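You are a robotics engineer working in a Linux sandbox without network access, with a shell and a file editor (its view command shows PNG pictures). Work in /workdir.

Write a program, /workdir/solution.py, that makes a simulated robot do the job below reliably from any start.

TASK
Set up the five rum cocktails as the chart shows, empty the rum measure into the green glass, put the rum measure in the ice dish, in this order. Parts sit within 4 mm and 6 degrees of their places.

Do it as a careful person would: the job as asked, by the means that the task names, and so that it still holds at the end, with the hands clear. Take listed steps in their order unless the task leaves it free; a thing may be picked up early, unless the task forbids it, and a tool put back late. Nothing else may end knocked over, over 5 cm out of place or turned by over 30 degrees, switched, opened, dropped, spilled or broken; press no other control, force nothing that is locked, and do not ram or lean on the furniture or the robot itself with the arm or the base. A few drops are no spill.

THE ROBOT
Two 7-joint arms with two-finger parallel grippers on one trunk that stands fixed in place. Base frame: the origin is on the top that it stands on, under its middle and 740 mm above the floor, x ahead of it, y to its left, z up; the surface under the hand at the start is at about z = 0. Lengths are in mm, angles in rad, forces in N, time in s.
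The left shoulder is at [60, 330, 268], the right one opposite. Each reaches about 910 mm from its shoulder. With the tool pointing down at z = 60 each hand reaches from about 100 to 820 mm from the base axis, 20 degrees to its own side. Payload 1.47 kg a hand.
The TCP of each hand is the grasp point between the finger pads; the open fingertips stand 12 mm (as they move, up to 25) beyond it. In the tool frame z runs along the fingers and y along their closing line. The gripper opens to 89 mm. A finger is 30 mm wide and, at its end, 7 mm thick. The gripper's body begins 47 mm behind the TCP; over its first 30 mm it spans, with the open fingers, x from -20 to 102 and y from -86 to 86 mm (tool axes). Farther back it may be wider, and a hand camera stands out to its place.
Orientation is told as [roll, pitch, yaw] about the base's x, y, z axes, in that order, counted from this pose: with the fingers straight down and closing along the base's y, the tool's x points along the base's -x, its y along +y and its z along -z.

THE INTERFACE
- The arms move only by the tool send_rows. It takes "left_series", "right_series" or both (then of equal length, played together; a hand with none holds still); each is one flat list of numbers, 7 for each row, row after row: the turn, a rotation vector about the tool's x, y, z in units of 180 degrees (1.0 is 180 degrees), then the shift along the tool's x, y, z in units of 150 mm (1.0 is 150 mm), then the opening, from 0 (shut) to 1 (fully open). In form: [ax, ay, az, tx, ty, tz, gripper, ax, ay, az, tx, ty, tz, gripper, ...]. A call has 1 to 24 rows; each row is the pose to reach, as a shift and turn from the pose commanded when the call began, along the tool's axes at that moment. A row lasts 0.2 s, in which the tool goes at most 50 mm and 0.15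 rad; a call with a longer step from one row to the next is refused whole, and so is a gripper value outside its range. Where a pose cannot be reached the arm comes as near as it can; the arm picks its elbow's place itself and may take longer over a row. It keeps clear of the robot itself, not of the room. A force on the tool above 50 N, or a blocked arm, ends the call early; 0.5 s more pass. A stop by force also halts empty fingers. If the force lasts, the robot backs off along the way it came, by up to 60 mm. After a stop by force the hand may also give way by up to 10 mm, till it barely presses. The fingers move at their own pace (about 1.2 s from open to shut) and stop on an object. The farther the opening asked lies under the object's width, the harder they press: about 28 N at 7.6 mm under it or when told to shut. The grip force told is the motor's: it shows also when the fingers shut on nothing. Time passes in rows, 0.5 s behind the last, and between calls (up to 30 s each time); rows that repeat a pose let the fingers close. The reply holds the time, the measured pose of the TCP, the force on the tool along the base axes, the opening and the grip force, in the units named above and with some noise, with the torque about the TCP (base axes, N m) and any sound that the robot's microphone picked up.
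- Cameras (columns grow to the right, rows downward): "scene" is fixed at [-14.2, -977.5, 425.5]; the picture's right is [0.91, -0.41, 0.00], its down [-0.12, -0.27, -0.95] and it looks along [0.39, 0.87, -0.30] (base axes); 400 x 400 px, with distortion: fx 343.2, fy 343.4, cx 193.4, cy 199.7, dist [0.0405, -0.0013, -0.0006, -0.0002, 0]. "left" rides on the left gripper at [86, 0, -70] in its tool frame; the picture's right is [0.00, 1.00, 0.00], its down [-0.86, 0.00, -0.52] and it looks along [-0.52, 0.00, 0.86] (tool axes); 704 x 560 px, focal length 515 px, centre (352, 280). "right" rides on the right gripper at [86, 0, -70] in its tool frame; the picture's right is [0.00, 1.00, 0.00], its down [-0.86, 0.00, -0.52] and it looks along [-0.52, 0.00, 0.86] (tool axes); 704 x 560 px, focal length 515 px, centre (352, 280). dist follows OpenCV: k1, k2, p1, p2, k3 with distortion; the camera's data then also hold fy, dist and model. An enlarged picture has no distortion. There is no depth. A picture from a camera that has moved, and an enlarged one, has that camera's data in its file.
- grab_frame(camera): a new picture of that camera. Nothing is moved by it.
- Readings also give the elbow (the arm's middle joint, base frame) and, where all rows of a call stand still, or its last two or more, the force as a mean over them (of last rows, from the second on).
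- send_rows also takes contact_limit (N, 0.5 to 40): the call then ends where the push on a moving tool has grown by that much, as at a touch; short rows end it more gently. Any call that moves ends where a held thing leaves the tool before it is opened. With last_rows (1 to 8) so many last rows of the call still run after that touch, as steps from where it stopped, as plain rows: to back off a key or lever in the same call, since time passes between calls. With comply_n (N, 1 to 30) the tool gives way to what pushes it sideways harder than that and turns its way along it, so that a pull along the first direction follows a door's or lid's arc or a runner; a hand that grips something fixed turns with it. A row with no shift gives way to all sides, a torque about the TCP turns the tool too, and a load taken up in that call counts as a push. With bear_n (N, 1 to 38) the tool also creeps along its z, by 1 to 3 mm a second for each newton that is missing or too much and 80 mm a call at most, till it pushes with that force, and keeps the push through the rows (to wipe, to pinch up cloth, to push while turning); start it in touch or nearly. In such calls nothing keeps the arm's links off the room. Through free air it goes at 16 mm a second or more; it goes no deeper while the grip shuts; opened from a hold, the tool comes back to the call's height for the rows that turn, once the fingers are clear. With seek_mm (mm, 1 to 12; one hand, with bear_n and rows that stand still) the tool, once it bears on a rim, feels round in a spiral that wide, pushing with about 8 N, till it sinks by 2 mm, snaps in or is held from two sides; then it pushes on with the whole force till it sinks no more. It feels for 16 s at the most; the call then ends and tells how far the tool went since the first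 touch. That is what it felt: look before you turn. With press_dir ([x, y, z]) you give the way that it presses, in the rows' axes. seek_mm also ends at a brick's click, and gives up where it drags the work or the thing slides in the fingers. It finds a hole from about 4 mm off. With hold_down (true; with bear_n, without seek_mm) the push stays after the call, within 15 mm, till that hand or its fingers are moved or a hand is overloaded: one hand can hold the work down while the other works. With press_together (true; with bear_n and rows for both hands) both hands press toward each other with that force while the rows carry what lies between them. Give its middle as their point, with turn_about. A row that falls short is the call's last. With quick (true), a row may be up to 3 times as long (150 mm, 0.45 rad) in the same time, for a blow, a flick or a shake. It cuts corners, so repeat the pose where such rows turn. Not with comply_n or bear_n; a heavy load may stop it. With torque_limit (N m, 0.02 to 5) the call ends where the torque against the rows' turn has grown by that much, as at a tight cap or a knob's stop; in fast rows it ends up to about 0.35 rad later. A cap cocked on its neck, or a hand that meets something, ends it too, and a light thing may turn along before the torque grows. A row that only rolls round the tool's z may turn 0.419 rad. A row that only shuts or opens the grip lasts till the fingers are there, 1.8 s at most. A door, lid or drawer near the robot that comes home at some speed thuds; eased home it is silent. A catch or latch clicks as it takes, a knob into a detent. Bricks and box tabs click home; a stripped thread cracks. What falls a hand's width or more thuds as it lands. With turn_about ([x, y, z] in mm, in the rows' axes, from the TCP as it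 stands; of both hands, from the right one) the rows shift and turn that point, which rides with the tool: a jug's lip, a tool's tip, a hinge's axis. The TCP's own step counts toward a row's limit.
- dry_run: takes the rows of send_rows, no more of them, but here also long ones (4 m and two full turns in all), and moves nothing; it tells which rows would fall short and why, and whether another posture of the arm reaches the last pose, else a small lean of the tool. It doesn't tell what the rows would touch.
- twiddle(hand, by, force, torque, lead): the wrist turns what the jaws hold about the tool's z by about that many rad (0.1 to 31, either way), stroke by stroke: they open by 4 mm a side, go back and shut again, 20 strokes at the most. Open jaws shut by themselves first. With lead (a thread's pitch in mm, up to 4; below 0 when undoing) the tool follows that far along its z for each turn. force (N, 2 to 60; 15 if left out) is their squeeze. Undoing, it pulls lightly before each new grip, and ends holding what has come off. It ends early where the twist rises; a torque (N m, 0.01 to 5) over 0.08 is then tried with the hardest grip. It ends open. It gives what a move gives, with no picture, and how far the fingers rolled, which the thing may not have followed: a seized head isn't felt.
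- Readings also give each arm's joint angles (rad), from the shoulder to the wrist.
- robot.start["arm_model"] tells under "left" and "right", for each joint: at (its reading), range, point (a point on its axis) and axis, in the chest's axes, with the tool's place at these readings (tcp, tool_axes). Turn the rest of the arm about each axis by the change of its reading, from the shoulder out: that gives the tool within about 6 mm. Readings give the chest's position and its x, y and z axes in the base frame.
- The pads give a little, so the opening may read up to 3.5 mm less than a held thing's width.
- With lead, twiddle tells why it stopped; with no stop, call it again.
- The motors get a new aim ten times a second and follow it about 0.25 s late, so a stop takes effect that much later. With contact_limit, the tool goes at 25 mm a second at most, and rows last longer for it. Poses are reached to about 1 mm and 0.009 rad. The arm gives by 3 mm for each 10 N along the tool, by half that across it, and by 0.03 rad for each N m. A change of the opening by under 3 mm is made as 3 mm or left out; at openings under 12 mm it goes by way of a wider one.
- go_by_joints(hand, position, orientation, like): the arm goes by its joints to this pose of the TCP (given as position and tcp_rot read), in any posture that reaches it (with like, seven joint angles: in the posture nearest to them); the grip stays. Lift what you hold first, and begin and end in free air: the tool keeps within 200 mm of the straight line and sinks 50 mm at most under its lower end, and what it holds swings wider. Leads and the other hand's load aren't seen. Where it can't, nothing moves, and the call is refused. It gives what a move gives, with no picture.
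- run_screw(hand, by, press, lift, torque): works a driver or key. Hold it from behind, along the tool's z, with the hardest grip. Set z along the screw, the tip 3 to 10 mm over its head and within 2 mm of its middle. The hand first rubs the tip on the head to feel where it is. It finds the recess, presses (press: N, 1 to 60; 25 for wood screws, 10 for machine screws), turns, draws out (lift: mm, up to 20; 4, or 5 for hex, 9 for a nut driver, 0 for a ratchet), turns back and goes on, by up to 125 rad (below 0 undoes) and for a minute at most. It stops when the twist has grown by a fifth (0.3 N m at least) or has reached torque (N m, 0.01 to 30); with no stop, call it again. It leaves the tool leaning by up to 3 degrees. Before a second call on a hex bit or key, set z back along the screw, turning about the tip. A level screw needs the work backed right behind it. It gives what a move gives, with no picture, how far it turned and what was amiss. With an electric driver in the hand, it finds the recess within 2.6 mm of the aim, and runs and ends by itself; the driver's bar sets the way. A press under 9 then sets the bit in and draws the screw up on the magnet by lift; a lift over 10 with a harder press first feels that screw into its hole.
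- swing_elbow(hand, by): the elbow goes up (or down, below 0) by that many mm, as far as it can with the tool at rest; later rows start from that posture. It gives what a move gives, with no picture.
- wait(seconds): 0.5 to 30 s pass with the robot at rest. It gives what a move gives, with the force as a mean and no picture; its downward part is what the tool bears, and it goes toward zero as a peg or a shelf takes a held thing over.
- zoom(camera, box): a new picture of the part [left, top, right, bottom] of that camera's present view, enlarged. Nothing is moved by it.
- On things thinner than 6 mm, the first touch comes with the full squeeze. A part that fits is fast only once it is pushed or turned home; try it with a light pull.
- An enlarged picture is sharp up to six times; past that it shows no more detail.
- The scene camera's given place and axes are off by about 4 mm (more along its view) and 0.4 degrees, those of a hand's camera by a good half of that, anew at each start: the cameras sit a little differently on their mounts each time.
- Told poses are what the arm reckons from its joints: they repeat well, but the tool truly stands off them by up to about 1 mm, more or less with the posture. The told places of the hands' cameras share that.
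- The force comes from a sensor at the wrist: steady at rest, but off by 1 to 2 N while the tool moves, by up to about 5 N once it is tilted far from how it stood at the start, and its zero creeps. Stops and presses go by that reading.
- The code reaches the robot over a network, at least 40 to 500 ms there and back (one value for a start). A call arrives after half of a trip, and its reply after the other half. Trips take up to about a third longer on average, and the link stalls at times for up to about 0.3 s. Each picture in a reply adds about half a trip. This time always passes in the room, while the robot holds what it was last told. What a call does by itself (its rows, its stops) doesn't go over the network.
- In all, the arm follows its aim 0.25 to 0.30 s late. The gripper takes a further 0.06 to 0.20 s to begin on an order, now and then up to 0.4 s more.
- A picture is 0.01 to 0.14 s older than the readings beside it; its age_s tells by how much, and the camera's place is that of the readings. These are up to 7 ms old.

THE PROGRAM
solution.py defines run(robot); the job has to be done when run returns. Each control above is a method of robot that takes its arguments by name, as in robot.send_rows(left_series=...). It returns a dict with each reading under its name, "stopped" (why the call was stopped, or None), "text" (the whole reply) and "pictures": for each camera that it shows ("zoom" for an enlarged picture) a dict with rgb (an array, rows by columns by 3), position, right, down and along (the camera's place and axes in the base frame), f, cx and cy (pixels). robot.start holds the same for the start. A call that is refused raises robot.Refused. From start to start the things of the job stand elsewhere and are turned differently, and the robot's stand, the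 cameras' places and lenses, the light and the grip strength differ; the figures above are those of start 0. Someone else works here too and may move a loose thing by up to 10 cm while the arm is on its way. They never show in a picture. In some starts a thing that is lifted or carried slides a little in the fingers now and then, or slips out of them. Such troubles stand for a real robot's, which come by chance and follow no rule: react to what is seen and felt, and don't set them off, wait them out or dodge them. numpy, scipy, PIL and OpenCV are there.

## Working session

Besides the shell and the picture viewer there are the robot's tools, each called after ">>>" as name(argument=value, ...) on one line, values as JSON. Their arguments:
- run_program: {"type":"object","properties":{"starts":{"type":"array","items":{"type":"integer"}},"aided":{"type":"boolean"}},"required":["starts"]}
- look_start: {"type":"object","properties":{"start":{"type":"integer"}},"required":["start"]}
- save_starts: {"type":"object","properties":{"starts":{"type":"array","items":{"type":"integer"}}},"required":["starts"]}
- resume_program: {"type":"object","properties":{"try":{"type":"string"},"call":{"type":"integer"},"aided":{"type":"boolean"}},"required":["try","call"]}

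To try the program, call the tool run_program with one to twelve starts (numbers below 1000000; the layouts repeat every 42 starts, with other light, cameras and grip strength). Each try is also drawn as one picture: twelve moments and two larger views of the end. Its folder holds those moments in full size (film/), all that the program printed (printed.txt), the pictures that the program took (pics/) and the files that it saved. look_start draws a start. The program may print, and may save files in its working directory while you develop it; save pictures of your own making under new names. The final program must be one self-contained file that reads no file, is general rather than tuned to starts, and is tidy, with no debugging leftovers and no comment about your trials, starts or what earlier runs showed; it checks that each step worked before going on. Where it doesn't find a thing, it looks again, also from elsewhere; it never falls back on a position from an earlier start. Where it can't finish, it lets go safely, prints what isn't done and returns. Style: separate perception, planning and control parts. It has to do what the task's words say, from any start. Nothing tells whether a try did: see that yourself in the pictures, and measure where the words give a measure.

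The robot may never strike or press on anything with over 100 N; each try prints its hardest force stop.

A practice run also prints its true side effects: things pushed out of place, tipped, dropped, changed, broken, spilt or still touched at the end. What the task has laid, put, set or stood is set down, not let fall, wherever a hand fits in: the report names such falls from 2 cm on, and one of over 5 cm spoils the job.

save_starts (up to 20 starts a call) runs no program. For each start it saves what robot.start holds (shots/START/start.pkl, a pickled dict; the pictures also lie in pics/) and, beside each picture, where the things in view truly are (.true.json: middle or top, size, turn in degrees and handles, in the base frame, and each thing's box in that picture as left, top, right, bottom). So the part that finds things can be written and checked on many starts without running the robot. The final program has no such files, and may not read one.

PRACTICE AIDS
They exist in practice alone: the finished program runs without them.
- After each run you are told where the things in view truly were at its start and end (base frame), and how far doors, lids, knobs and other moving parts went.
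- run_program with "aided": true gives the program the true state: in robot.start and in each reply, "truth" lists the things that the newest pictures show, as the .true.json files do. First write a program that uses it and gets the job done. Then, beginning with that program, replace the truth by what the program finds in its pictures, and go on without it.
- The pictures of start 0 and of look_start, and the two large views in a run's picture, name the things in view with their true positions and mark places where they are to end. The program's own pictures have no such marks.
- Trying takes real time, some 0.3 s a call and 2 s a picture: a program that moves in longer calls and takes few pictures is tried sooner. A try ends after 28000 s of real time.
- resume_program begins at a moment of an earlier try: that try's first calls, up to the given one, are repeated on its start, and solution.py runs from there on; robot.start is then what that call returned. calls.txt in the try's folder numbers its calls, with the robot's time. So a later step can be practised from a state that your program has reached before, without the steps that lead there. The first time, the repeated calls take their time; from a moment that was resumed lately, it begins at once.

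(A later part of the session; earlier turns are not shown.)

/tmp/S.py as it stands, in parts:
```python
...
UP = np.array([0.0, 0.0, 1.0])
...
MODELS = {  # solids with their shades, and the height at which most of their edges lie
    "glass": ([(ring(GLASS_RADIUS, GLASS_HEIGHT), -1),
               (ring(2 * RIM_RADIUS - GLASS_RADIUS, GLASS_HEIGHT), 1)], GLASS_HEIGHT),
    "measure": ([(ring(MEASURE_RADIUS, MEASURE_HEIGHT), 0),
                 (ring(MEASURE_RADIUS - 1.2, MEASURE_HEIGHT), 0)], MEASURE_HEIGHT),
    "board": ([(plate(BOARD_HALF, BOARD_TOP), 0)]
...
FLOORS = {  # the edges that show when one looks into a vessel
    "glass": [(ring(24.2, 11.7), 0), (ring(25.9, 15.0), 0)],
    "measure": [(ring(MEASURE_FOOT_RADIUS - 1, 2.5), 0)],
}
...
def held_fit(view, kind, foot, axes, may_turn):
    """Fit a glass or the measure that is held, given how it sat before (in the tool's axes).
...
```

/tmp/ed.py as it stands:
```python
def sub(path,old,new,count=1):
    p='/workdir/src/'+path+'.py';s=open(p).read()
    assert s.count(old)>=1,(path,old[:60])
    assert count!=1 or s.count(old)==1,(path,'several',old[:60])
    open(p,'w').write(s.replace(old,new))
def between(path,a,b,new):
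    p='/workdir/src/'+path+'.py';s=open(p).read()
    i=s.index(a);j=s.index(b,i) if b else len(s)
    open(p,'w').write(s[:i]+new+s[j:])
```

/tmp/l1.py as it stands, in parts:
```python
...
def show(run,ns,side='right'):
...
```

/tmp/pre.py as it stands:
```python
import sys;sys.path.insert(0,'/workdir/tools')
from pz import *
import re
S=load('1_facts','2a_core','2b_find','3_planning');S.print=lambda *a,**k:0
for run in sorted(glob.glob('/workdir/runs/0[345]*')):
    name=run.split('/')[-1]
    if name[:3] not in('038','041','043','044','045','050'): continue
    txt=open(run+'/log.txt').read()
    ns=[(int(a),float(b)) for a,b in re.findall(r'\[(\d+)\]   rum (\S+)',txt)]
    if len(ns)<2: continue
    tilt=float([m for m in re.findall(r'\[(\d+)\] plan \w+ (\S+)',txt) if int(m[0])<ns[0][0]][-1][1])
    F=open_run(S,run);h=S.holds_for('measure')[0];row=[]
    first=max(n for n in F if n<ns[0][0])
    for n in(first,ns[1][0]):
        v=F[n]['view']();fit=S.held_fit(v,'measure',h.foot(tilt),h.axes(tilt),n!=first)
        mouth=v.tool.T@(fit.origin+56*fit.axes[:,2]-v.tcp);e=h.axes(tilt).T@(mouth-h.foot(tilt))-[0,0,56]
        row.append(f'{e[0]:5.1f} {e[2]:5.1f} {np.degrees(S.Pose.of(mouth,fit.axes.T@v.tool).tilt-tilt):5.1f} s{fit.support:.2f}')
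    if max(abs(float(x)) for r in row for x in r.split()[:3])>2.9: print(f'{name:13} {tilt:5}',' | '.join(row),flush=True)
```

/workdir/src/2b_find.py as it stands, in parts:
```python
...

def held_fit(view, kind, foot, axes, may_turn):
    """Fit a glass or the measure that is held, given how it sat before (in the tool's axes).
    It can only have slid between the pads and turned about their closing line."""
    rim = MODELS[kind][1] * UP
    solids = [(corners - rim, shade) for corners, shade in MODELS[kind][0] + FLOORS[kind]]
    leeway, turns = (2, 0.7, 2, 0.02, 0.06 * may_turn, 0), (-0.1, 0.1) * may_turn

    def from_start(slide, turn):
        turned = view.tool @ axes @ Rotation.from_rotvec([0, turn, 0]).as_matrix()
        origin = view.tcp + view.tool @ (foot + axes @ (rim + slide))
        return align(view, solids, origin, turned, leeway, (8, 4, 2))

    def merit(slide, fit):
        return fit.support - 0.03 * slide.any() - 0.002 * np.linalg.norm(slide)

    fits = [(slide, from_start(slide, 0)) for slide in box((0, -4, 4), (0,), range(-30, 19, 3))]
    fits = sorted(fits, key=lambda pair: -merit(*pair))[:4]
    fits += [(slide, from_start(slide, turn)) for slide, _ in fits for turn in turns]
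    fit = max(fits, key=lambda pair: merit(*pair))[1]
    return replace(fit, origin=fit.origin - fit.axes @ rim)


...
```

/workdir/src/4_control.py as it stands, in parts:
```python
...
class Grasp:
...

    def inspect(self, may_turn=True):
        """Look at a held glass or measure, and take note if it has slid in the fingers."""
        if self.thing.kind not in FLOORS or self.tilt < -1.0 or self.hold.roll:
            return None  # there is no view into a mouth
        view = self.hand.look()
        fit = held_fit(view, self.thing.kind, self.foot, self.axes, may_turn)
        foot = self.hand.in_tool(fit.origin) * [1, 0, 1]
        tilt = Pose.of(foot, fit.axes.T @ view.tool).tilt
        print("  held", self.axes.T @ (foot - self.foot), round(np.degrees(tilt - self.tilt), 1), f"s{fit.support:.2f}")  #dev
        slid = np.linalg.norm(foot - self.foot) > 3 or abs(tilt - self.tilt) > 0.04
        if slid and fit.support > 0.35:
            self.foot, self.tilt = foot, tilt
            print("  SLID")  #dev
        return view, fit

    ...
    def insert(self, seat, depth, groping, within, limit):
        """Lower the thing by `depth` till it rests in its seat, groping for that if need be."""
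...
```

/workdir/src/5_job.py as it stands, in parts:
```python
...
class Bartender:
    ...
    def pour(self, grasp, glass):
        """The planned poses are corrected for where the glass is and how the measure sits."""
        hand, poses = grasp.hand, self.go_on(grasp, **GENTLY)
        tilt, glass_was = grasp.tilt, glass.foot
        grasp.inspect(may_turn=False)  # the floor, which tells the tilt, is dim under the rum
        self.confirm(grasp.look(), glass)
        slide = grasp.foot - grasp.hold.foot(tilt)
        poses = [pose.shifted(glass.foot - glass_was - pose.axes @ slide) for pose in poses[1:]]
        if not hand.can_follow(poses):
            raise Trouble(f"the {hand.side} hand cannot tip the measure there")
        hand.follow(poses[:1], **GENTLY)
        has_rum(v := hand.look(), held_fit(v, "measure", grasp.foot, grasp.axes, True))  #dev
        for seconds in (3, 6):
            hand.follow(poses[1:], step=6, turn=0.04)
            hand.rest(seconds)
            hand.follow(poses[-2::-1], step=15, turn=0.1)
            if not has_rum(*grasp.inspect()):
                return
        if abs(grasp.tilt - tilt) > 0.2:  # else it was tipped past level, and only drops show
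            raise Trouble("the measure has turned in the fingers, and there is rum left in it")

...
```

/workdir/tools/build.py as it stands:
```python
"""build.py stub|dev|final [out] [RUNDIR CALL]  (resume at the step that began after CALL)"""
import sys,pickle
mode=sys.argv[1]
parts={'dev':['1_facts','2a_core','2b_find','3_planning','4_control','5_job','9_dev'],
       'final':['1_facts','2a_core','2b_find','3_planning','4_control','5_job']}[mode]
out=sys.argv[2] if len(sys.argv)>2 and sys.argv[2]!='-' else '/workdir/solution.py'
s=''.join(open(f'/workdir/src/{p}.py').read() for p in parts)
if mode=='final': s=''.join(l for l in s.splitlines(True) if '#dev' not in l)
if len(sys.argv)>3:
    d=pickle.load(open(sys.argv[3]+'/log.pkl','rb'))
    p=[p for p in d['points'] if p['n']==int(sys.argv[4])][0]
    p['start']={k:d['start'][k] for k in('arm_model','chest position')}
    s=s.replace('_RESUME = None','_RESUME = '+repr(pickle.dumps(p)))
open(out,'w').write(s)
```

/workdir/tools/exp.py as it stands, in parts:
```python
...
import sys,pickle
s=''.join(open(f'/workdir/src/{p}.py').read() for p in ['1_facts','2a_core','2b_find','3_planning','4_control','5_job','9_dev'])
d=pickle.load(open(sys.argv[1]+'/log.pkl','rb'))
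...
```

```bash
cd /workdir && cat > /tmp/e5.py <<'EOF'
import sys; sys.path.insert(0,'/tmp')
from ed import *
between('2b_find','def held_fit(','    def from_start','''def held_fit(view, kind, foot, axes, full):
    """Fit a glass or the measure that is held, given how it sat before (in the tool's axes).
    It can only have slid between the pads and turned about their closing line. If it is full,
    its floor is hidden, and a turn does not show."""
    rim = MODELS[kind][1] * UP
    edges, turns = (MODELS[kind][0], ()) if full else (MODELS[kind][0] + FLOORS[kind], (-0.1, 0.1))
    solids = [(corners - rim, shade) for corners, shade in edges]
    leeway = (2, 0.7, 2, 0.02, 0 if full else 0.06, 0)

''')
sub('4_control','def inspect(self, may_turn=True):','def inspect(self, full=False):')
sub('4_control','self.axes, may_turn)','self.axes, full)')
sub('5_job','''        grasp.inspect(may_turn=False)  # the floor, which tells the tilt, is dim under the rum
''','''        grasp.inspect(full=True)
''')
sub('5_job','grasp.axes, True))  #dev','grasp.axes, False))  #dev')
EOF
python3 /tmp/e5.py; sed -i 's/n!=first)/n==first)/' /tmp/pre.py; python3 /tmp/pre.py
```

```text
038_start39    0.95  -2.7 -10.2  -0.0 s0.71 |  -2.8 -10.1  -0.0 s0.65
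041_start44    -0.8  -0.5   1.2   0.0 s0.07 |  -4.3  -0.3  -0.2 s0.19
041_start45    0.95  -1.1   1.2  -0.0 s0.76 |  -1.4  -0.3  -3.0 s0.54
041_start46    0.95   1.1   4.0  -0.0 s0.68 |   0.3   1.4  -0.5 s0.70
044_start60    -0.8  -0.2   0.7   0.0 s0.03 |  -4.5   0.4   1.7 s0.27
045_start102    0.8  -0.1  -5.9  -0.0 s0.49 |   0.0   1.8  -0.0 s0.45
045_start69    0.95   2.0   3.5  -0.0 s0.62 |   0.8   0.1   0.2 s0.52
050_start308   0.95  -0.4  -0.1  -0.0 s0.68 |  -2.5  -1.8  -3.5 s0.55
050_start312    0.8  -0.2   2.0  -0.0 s0.73 |  -0.0   0.4  -3.8 s0.69
```

```bash
cd /workdir; ls; ls runs | tail -15; python3 tools/build.py dev; grep -n "_GAIN" solution.py | head; wc -l solution.py
```

```text
layouts.pkl
pics
runs
shots
solution.py
src
src_bak1
src_bak2
src_bak3
src_bak4
src_bak5
src_bak6
src_bak7
src_bak8
src_bak9
start0
tmp
tools
048_start235
048_start236
048_start237
048_start238
048_start239
050_start13
050_start238
050_start302
050_start303
050_start307
050_start308
050_start309
050_start312
050_start315
050_start316
2218:_GAIN = None
2228:            if _GAIN and name=='grab_frame':
2230:                    im=p['rgb'].astype(np.float32)*_GAIN[0]
2231:                    if _GAIN[1]: im=cv2.GaussianBlur(im,(0,0),_GAIN[1])
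2232:                    p['rgb']=np.clip(im+np.random.default_rng(s.n).normal(0,_GAIN[2],im.shape),0,255).astype(np.uint8)
2320 solution.py
```

```bash
cd /workdir; cat src/5_job.py
```

```text
# ======================================================================================
# The job
# ======================================================================================

SURVEYS = (  # the spots of the left half over which the camera is held, and its height there
    ([(330, 70), (280, 270), (340, 470), (290, 660)], 520),
    ([(240, 100), (400, 200), (220, 420), (400, 560), (260, 700)], 440),
)
VIEWPOINTS = (  # for a search about one place: the camera's distance and the hand's tilt
    (430, CAMERA_SLANT), (400, 0.2), (400, 0.9), (300, 0.1), (330, 0.7),
)
TRIES = 6


class Bartender:
    def __init__(self, robot):
        self.hands = [Hand(robot, "left"), Hand(robot, "right")]
        self.mishaps = Trouble, robot.Refused
        self.world = World()
        self.grasp = None  # of what is being carried
        self.spilt = False
        self.searches = Counter()  # by the name of what was missing
        self.vain_searches = 0

    def make_ready(self, hand):
        """Get the other arm out of the way, and this one over the counter."""
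        room = Room(self.world)
        for other in self.hands:
            if other is not hand:
                other.park(room)
        hand.get_ready(room)

    # ---- looking

    def look_at(self, point, distance, tilt=CAMERA_SLANT, headings=ANY_HEADING):
        """A view of a point by the hand on its side, else by the other; none if neither can.
        For a close view, the hand that is already over the counter comes first."""
        room, close = Room(self.world), distance < 300
        for hand in sorted(self.hands, key=lambda h: (close and h.parked, -h.outward * point[1])):
            ways = ways_to_look(hand.arm, room, point, distance, tilt, headings)
            if ways:
                self.make_ready(hand)
                hand.opening = FULL_OPENING
                if hand.travel(ways, room):
                    return [hand.look()]
        return []

    def look_around(self, near, repeats):
        """Yield sets of views with the area that they cover: first about a place, if one is
        given, then of the whole counter. A repeated search begins from another viewpoint."""
        if near is not None:
            spot = at_height(near, 0)
            first, second, third = np.roll(VIEWPOINTS, -repeats, 0)[:3]
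            views = self.look_at(spot, *first)
            yield views, (spot, 140.0)
            yield views + self.look_at(spot, *second) + self.look_at(spot, *third), (spot, 230.0)
        for spots, height in SURVEYS:
            views = []
            for side, (x, y) in product((1, -1), spots):
                spot = np.array([x, side * y, 0.0])
                views += self.look_at(spot, height, headings=[side * np.pi / 2])
            yield views, COUNTER

    def find(self, *names):
        """Make sure that it is known where the things of these names are."""
        world = self.world
        missing = world.lacks(names)
        if not missing:
            return
        first = missing[0]
        if self.vain_searches >= 3:
            raise Trouble(f"the search for the {first} is given up")
        was = world.last_seen.get(first) or world.get(HOLDERS.get(first))
        self.searches[first] += 1
        for views, area in self.look_around(was and was.foot, self.searches[first] - 1):
            if views:
                complete(world, views, area)
            print("found", "; ".join(f"{t.name} {t.foot[0]:.0f} {t.foot[1]:.0f} {np.degrees(t.yaw):.0f}" for t in world.things if not t.served))  #dev
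            if len(views) > 1:
                for name in world.lacks(names):
                    self.look_closer(find_fallen(world, views, area, name))
            if not world.lacks(names):
                return
        self.vain_searches += 1
        raise Trouble(f"there is no sign of the {' or the '.join(world.lacks(names))}")

    def look_closer(self, guesses):
        """Add to the world the first of the guesses that a close view bears out."""
        for guess in guesses:
            views = self.look_at(at_height(guess.middle, max(guess.outline[3], 60)), 245)
            if any(self.correct(view, guess) for view in views):
                self.world.add(guess)
                return

    def correct(self, view, thing):
        """Correct a thing's place by a close view. Returns whether the view shows it there."""
        if thing.kind == "board":
            for served in self.world.load_of(thing):
                view.hide(served.placed(body_of(served)))
        found = in_sight(view, thing) and locate(view, thing)
        if found:
            self.world.move(thing, found)
        return bool(found)

    def confirm(self, view, thing):
        """Like `correct`, but a thing that should show and does not has gone missing."""
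        seen = self.correct(view, thing)
        if not seen and in_sight(view, thing) and not dazzled(view, thing):
            self.world.forget(thing)
            raise Trouble(f"the {thing.name} is not where it was")
        print("  out of sight", thing.name) if not seen else 0  #dev
        return seen

    def confirm_colour(self, view, glass):
        """Glare may have let two glasses be taken for each other from afar."""
        votes = colour_votes(view, glass)
        shown = self.world.get(f"{COLOURS[votes.argmax()]} glass")
        if votes.max() > 10 and shown is not glass and not (shown.served or glass.served):
            glass.colour, shown.colour = shown.colour, glass.colour
            raise Trouble(f"that is the {glass.name}")

    def check(self, hand, thing):
        """Make sure that a thing stands where it was let go, looking from elsewhere if need be."""
        if not self.correct(hand.look(), thing):
            middle = at_height(thing.middle, thing.outline[3])
            views = (view for tilt in (0.3, 0.0, 0.6) for view in self.look_at(middle, 260, tilt))
            if not any(self.correct(view, thing) for view in views):
                self.world.forget(thing)
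                raise Trouble(f"the {thing.name} is not where it was let go")

    # ---- taking, carrying and setting down

    def arrange(self, things, stages):
        """The best plan that the robot agrees to, with its hand made ready."""
        hands = {hand.arm: hand for hand in self.hands}
        plans = plans_for(hands, self.world, things, stages)
        for plan in sorted(plans, key=lambda plan: 0.1 * hands[plan.arm].parked - plan.merit)[:10]:
            hand, room = hands[plan.arm], Room(self.world, [plan.thing])
            self.make_ready(hand)
            if all(hand.find_route(ways, room)[0] for ways in plan.ways[::-1]):
                print("plan", hand.side, plan.tilt, round(plan.merit, 2))  #dev
                return Grasp(hand, plan)
        raise Trouble(f"neither hand can do it with the {things[0].name} where it is")

    def go_on(self, grasp, **speed):
        """Go to where the next stage begins, and return its poses."""
        poses = grasp.hand.travel(grasp.ways.pop(0), Room(self.world, [grasp.thing]), **speed)
        if not poses:
            raise Trouble(f"the {grasp.hand.side} hand finds no way")
        return poses

    def grip(self, things, stages=()):
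        """Grip one of the things in a way that suits the stages that are to follow."""
        grasp = self.arrange(things, stages)
        hand, thing, opening = grasp.hand, grasp.thing, grasp.hold.opening
        hand.set_opening(opening)
        self.go_on(grasp)
        for decisive in (self.world.holder(thing) or thing, thing):
            view = hand.look()
            self.confirm(view, decisive)
            if decisive is not thing:
                self.correct(view, thing)
            if thing.shape == "glass":
                self.confirm_colour(view, thing)
            hand.follow([hovering(grasp.pose_on(thing), opening, thing.outline[3])])
        if not grasp.close():
            self.world.failed_grips.append(grasp.pose_on(thing))
            self.world.forget(thing)
            raise Trouble(f"the fingers do not get hold of the {thing.name}")
        self.grasp = grasp
        return grasp

    def take(self, things, stages, **speed):
        grasp = self.grip(things, stages)
        grasp.hand.shift(18 * UP, step=6)
        grasp.hand.rise(**speed)
        return grasp

    def bring(self, grasp, target, spot):
        """Carry the held thing to a spot over a target, looking at the target on the way down.
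        `spot` is a function, as the target's place gets corrected."""
        self.go_on(grasp)
        grasp.inspect()
        seen = self.confirm(grasp.look(), target)
        grasp.move_to(spot())
        (self.correct if seen else self.confirm)(grasp.look(), target)

    def let_go(self, grasp, foot, opening, lift):
        """Open the fingers and draw them up and off the thing, which is now at `foot`."""
        grasp.hand.set_opening(opening)
        grasp.thing.foot, self.grasp = foot, None
        grasp.hand.shift(lift * UP, step=12)

    def put_back(self, grasp):
        """Set the held thing down on a resting place, or where it is if none is in reach."""
        hand, thing, support = grasp.hand, grasp.thing, 0.0
        room = Room(self.world, [thing])
        hand.rise(**GENTLY)
        grasp.inspect()
        can_stand = grasp.hold.can_stand(grasp.tilt)
        for goal in resting_places(hand.arm, self.world, thing, can_stand, hand.place):
            ways = ways_onto(hand.arm, room, grasp.hold, grasp.tilt, goal)
            if hand.travel(ways, room, **GENTLY):
                hand.follow([grasp.pose_on(goal).shifted(30 * UP)], contact_limit=5)
                hand.settle(grasp.foot, goal.foot + 25 * UP, (0.5, 0.5, 2))
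                thing.yaw, thing.lean, support = goal.yaw, goal.lean, goal.foot[2]
                break
        hand.lower(hand.in_base(grasp.foot)[2] + 20, 2, 3)
        self.let_go(grasp, at_height(hand.in_base(grasp.foot), support), grasp.hold.opening, 50)

    def stand_up(self, vessel):
        """Stand up a vessel that has fallen over; it may first have to be laid in the open."""
        for _ in range(3):
            if vessel.lean:
                grasp = self.take([vessel], [], **GENTLY)
                self.put_back(grasp)
                self.check(grasp.hand, vessel)
        if vessel.lean:
            raise Trouble(f"the {vessel.name} is still on its side")

    def recover(self):
        """After a mishap, get the hands empty and up."""
        grasp = self.grasp
        if grasp and grasp.hand.holds(grasp.hold.width):
            self.put_back(grasp)
        elif grasp:
            thing, foot, self.grasp = grasp.thing, grasp.hand.in_base(grasp.foot), None
            thing.foot, thing.lean = at_height(foot, self.world.floor_at(foot, VESSEL_SIZE)), 0.0
            self.world.forget(thing)
            grasp.hand.rest(1.5)
            grasp.hand.look()  #dev
        for hand in self.hands:
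            hand.rise()

    # ---- the steps

    def place_glass(self, colour):
        """Returns the glass, standing in its well."""
        world = self.world
        self.find(*STANDING)
        glass = world.get(f"{colour} glass")
        self.stand_up(glass)
        if not glass.served and level_distance(glass.foot, world.well(colour)) > 3.5:
            grasp = self.take([glass], [lambda *how: ways_to(*how, world.well(colour), 0)])
            self.bring(grasp, world.get("board"), lambda: world.well(colour) + 20 * UP)
            groping = Groping(box(*[np.linspace(-5, 5, 21)] * 2, (0,)), 1.4, 1.2)
            grasp.insert(world.well(colour), BOARD_TOP - WELL_FLOOR, groping, (0.4, 0.4, 1.5), 3.0)
            self.let_go(grasp, world.well(colour), 70, 55)
            self.check(grasp.hand, glass)
            if level_distance(glass.foot, world.well(colour)) > 3.5:
                raise Trouble(f"the {glass.name} is not in its well")
        glass.served = True
        return glass

    def lower_ice_into(self, glass, yaw):
        """Let a block go as deep in the glass as the fingers reach. Returns the block."""
        if not self.world.loose("ice"):
            raise Trouble("there is no ice left")
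        grasp = self.take(self.world.loose("ice"), [lambda arm, room, hold, tilt: ways_to(
            arm, Room(self.world, [glass]), hold, tilt, ice_release(glass, tilt), yaw)])
        hand, block = grasp.hand, grasp.thing
        self.bring(grasp, glass, lambda: glass.foot + (GLASS_HEIGHT + 10) * UP)
        hand.settle(grasp.foot, glass.foot + (GLASS_HEIGHT + 7) * UP, (0.8, 0.8, 1.0))
        release = ice_release(glass, grasp.tilt)
        if hand.lower(grasp.height_over(release), 2, 3):
            print("  touched", hand.in_base(grasp.foot) - release)  #dev
            hand.shift(1.0 * UP)
        if grasp.height_over(release) > 9 or not hand.holds(ICE_SIDE):
            raise Trouble("the ice does not go into the glass")
        self.let_go(grasp, glass.foot + GLASS_FLOOR * UP, 35, 45)
        block.yaw, block.served = yaw, True
        self.check(hand, block)
        return block

    def add_ice(self, colour, turn):
        """If the block has turned as it fell, its glass is turned to make up for that."""
        glass = self.place_glass(colour)
        self.find("ice")
        yaw = self.world.get("board").yaw + turn
        block = self.world.served_with(glass, "ice") or self.lower_ice_into(glass, yaw)
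        for _ in range(2):
            for view in self.look_at(glass.foot + GLASS_HEIGHT * UP, 210):
                if self.correct(view, block):
                    block.yaw = ice_yaw(view, block)
            error = wrap(yaw - block.yaw, np.pi / 2)
            if abs(error) < np.radians(3):
                break
            print("  TURN", np.degrees(error))  #dev
            grasp = self.grip([glass])
            grasp.turn(error)
            block.yaw = yaw
            self.let_go(grasp, glass.foot, 70, 75)

    def garnish(self, colour, kind):
        world, glass = self.world, self.place_glass(colour)
        self.find(kind)
        yaw, slit = world.get("board").yaw + FRUIT_BEARING, FRUIT_SIZES[kind][2]
        grasp = self.take(world.loose(kind), [lambda arm, room, hold, tilt: ways_to(
            arm, Room(world, [glass]), hold, tilt, fruit_seat(glass, kind, yaw), yaw)])
        self.bring(grasp, glass, lambda: fruit_seat(glass, kind, yaw) + (slit + 9) * UP)
        seat, fruit = fruit_seat(glass, kind, yaw), grasp.thing
        groping = Groping(np.outer(np.linspace(-5, 5, 101), bearing(yaw)), 1.0, 0.45)
        grasp.insert(seat, slit, groping, (0.3, 0.8, 1.0), 1.5)
        self.let_go(grasp, seat, grasp.hold.opening, 28)
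        fruit.yaw, fruit.served = yaw, True
        self.check(grasp.hand, fruit)

    def pour(self, grasp, glass):
        """The planned poses are corrected for where the glass is and how the measure sits."""
        hand, poses = grasp.hand, self.go_on(grasp, **GENTLY)
        tilt, glass_was = grasp.tilt, glass.foot
        grasp.inspect(full=True)
        self.confirm(grasp.look(), glass)
        slide = grasp.foot - grasp.hold.foot(tilt)
        poses = [pose.shifted(glass.foot - glass_was - pose.axes @ slide) for pose in poses[1:]]
        if not hand.can_follow(poses):
            raise Trouble(f"the {hand.side} hand cannot tip the measure there")
        hand.follow(poses[:1], **GENTLY)
        has_rum(v := hand.look(), held_fit(v, "measure", grasp.foot, grasp.axes, False))  #dev
        for seconds in (3, 6):
            hand.follow(poses[1:], step=6, turn=0.04)
            hand.rest(seconds)
            hand.follow(poses[-2::-1], step=15, turn=0.1)
            if not has_rum(*grasp.inspect()):
                return
        if abs(grasp.tilt - tilt) > 0.2:  # else it was tipped past level, and only drops show
            raise Trouble("the measure has turned in the fingers, and there is rum left in it")

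    def set_in_dish(self, grasp, spot):
        grasp.insert(spot, 16, Groping(np.zeros((1, 3)), 1.0, 1.0), (0.5, 0.5, 2), 2.5)
        self.let_go(grasp, spot, grasp.hold.opening, 50)
        self.check(grasp.hand, grasp.thing)

    def add_rum(self):
        """Empty the measure into the green glass and set it in the middle of the dish."""
        world, glass = self.world, self.place_glass("green")
        dish, measure = world.get("dish"), world.get("measure")

        def floor():
            return dish.point(0, 0, DISH_FLOOR)

        if measure.lean and not world.measure_empty:
            world.measure_empty = self.spilt = True
        self.stand_up(measure)
        if not world.measure_empty or level_distance(measure.foot, floor()) > 10:
            stages = [] if world.measure_empty else [lambda *how: ways_to_pour(*how, glass)]
            stages.append(lambda *how: ways_to(*how, floor(), 0))
            grasp = self.take([measure], stages, **GENTLY)
            if not world.measure_empty:
                self.pour(grasp, glass)
                world.measure_empty = True
            self.bring(grasp, dish, lambda: floor() + 26 * UP)
            self.set_in_dish(grasp, floor())
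        for good_enough in (2.0, 2.5, 3.0):
            for view in self.look_at(floor() + MEASURE_HEIGHT * UP, 240):
                self.correct(view, measure)
                self.correct(view, dish)
            error = floor() - measure.foot
            print("  off middle", error)  #dev
            if np.linalg.norm(error) < good_enough:
                return
            self.set_in_dish(self.grip([measure]), measure.foot + error)
        raise Trouble("the measure is not in the middle of the dish")

    def stand_clear(self):
        for hand in self.hands:
            hand.park(Room(self.world))

    def attempt(self, step, *arguments):
        """Do a step, beginning it anew after a mishap. Returns whether it got done."""
        for _ in range(TRIES):
            try:
                self.recover()
                step(*arguments)
                return True
            except self.mishaps as trouble:
                print(f"Trouble: {trouble}.")
        return False

    def serve(self):
        """Do the rounds in order. A step that fails gets a second chance at its round's end,
        when what was in its way may be gone."""
        rounds = [
            [(f"put the {colour} glass on the board", self.place_glass, colour)
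             for colour in COLOURS],
            [(f"put ice into the {colour} glass", self.add_ice, colour, turn)
             for colour, _, turn in CHART if turn is not None],
            [(f"put the {kind} on the {colour} glass", self.garnish, colour, kind)
             for colour, kind, _ in CHART],
            [("pour the rum and put the measure into the dish", self.add_rum)],
        ]
        for steps in rounds:
            for _ in range(2):
                steps[:] = [step for step in steps if not self.attempt(*step[1:])]
            if steps:
                break
        self.attempt(self.stand_clear)
        undone = [step[0] for steps in rounds for step in steps]
        undone += ["get the rum into the green glass: it was spilt"] * self.spilt
        print("Not done: " + "; ".join(undone) if undone else "All done.")


def run(robot):
    Bartender(robot).serve()
```

```bash
cd /workdir; sed -i 's/^_GAIN = None/_GAIN = (1.22, 0, 0)/' solution.py; grep -n "^_GAIN\|^_LOST\|^_DROP" solution.py; cat src/9_dev.py
```

```text
2218:_GAIN = (1.22, 0, 0)
2279:_DROPS = None
2313:_LOST = None


# ---- development logging
import pickle as _pickle, time as _time, traceback as _tb, dataclasses as _dc, copy as _copy
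_run = run
_RESUME = None
_GAIN = None
class _Log:
    def __init__(s, robot):
        s._r=robot; s.start=robot.start; s.Refused=robot.Refused; s.log=[]; s.n=0; s.t0=_time.time(); s.spent={}
    def __getattr__(s,name):
        def call(**kw):
            t=_time.time()
            try: r=getattr(s._r,name)(**kw)
            except s.Refused as x: print('REFUSED',name,str(x)[:150]); raise
            s.n+=1
            if _GAIN and name=='grab_frame':
                for p in r['pictures'].values():
                    im=p['rgb'].astype(np.float32)*_GAIN[0]
                    if _GAIN[1]: im=cv2.GaussianBlur(im,(0,0),_GAIN[1])
                    p['rgb']=np.clip(im+np.random.default_rng(s.n).normal(0,_GAIN[2],im.shape),0,255).astype(np.uint8)
            s.spent[name]=s.spent.get(name,0)+_time.time()-t
            e={k:v for k,v in r.items() if k not in('pictures','text')}
            e['call']=name; e['kw']=kw; e['n']=s.n
            e['stack']=[(f.name,f.lineno) for f in _tb.extract_stack() if 'solution' in f.filename][2:-1]
            if name=='dry_run' or r.get('stopped'): e['text']=r['text']
            e['pics']={c:{k:v for k,v in p.items() if k!='rgb'} for c,p in r.get('pictures',{}).items()}
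            s.log.append(e)
            if r.get('stopped') and 'as much as was asked' not in r['stopped']: print('STOP',r['stopped'])
            for k in r:
                if 'sound' in k or 'heard' in k or 'micro' in k: print('SOUND',k,r[k])
            if name=='dry_run' and 'short' in r['text']: print('DRY',r['text'][r['text'].find('('):][:70])
            return r
        return call
def _freeze(b):
    return dict(things=[_dc.asdict(t) for t in b.world.things],last={k:_dc.asdict(t) for k,t in b.world.last_seen.items()},poured=b.world.measure_empty,
        hands=[dict(cam=_dc.asdict(h.camera),told=_dc.asdict(h.told_camera),**{k:getattr(h,k) for k in('opening','parked','aim_place','aim_axes')}) for h in b.hands])
def _thaw(b,res):
    b.world.things=[Thing(**t) for t in res['things']]; b.world.last_seen={k:Thing(**t) for k,t in res['last'].items()}; b.world.measure_empty=res['poured']
    for h,d in zip(b.hands,res['hands']):
        h.camera=Camera(**d.pop('cam')); h.told_camera=Camera(**d.pop('told')); h.finger_pictures=[0]*9; h.__dict__.update(d)
def run(robot):
    import builtins,sys
    np.set_printoptions(precision=2,suppress=True)
    L=_Log(robot); out=[]; pr=builtins.print; points=[]; res=_pickle.loads(_RESUME) if _RESUME else None; live=[not res]
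    if res:
        L.start={**res['start'],**robot.start}; L.n=res['n']
        L.start['pictures']={k:dict(rgb=0,position=np.zeros(3),right=UP,down=UP,along=UP,f=1,cx=0,cy=0) for k in('left','right')}
    f=Bartender.attempt
    def g(self,step,*a):
        key=(step.__name__,a)
        if not live[0]:
            if key!=res['key']: return True
            live[0]=True; _thaw(self,res)
        points.append(_copy.deepcopy(dict(n=L.n,key=key,**_freeze(self))))
        print('==',key[0],*a[:1])
        return f(self,step,*a)
    Bartender.attempt=g
    builtins.print=lambda *a,**k: out.append(f'[{L.n}] '+' '.join(str(x) for x in a))
    try: _run(L)
    except Exception: out.append('EXC '+' < '.join(f'{f.name}:{f.lineno}' for f in _tb.extract_tb(sys.exc_info()[2])[:1:-1])[:300]+' '+repr(sys.exc_info()[1]))
    finally:
        builtins.print=pr
        out.append(f'real {_time.time()-L.t0:.0f}s '+str({k:round(v) for k,v in L.spent.items()}))
        open('log.txt','w').write('\n'.join(out)+'\n')
        print('\n'.join(o[:200] for o in [o for o in out[:-2] if 'Trouble' in o or 'STOP' in o][:3]+out[-2:-1]))
        _pickle.dump({'start':{k:v for k,v in L.start.items() if k!='pictures'},'log':L.log,'points':points},open('log.pkl','wb'))
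_DROPS = None
_ONLY = None
def _sabotage():
    rng=[None]; count={}
    go=Bartender.go_on; ins=Grasp.insert; att=Bartender.attempt
    def drop(g,route):
        h=g.hand
        w=h.opening; h.opening=min(g.hold.width+12,88); h.follow(route or [h.pose]*1); h.set_opening(h.opening); h.rest(0.5); h.rise(); h.set_opening(w)
        print('DROP',g.thing.name,h.in_base(g.foot)); raise Trouble('practice drop')
    def due(g):
        if rng[0] is None: rng[0]=np.random.default_rng(int(abs(g.hand.robot.start['left_position'][0])*10)+_DROPS.get('seed',0))
        n=g.thing.name
        if n not in count: count[n]=rng[0].random()<_DROPS.get(g.thing.kind,0) and rng[0].choice(['way','way','way','seat'] if g.thing.kind=='glass' else ['way'])
        return count[n]
    def go_on(self,g,**k):
        if self.grasp is g and not g.thing.lean and due(g)=='way' and (g.thing.kind!='measure' or self.world.measure_empty):
            count[g.thing.name]=False
            way,route=g.hand.find_route(g.ways[0],Room(self.world,[g.thing]))
            k=int(rng[0].integers(1,len(route)))
            if _DROPS.get('tip'):
                clear=lambda p:min(t.gap_to(p.place) for t in self.world.things if t is not g.thing)
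                spot=resting_places(g.hand.arm,self.world,g.thing,True,route[k].place+[*rng[0].normal(0,60,2),0])[1]
                P=[Pose(at_height(spot.foot,200),h,-0.2*np.sign(g.tilt)) for h in ANY_HEADING]
                W=rank(g.hand.arm,Room(self.world,[g.thing]),[[p,p.raised_to(110)] for p in P],60)
                ps=g.hand.travel([W[i] for i in rng[0].permutation(len(W))],Room(self.world,[g.thing])); g.hand.follow(ps[1:]); drop(g,None)
            g.hand.follow(route[:k]); drop(g,route[k:k+1])
        return go(self,g,**k)
    def insert(g,*a):
        if due(g)=='seat':
            count[g.thing.name]=False; g.hand.shift(np.array([*rng[0].normal(0,6,2),rng[0].uniform(0,25)])); drop(g,None)
        return ins(g,*a)
    Bartender.go_on=go_on; Grasp.insert=insert
    if _ONLY: Bartender.attempt=lambda self,step,*a: att(self,step,*a) if step.__name__ in _ONLY else True
if _DROPS: _sabotage()
_LOST = None
if _LOST:
    _thaw0=_thaw
    def _thaw(b,res):
        _thaw0(b,res); w=b.world
        t=min((t for t in w.things if t.name==_LOST[0] and not t.served),key=lambda t:level_distance(t.foot,_LOST[2]))
        t.foot=at_height(_LOST[1],w.floor_at(at_height(_LOST[1],0),45)); w.forget(t)
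        for h in b.hands: h.accept(h.robot.start); h.parked=False
```

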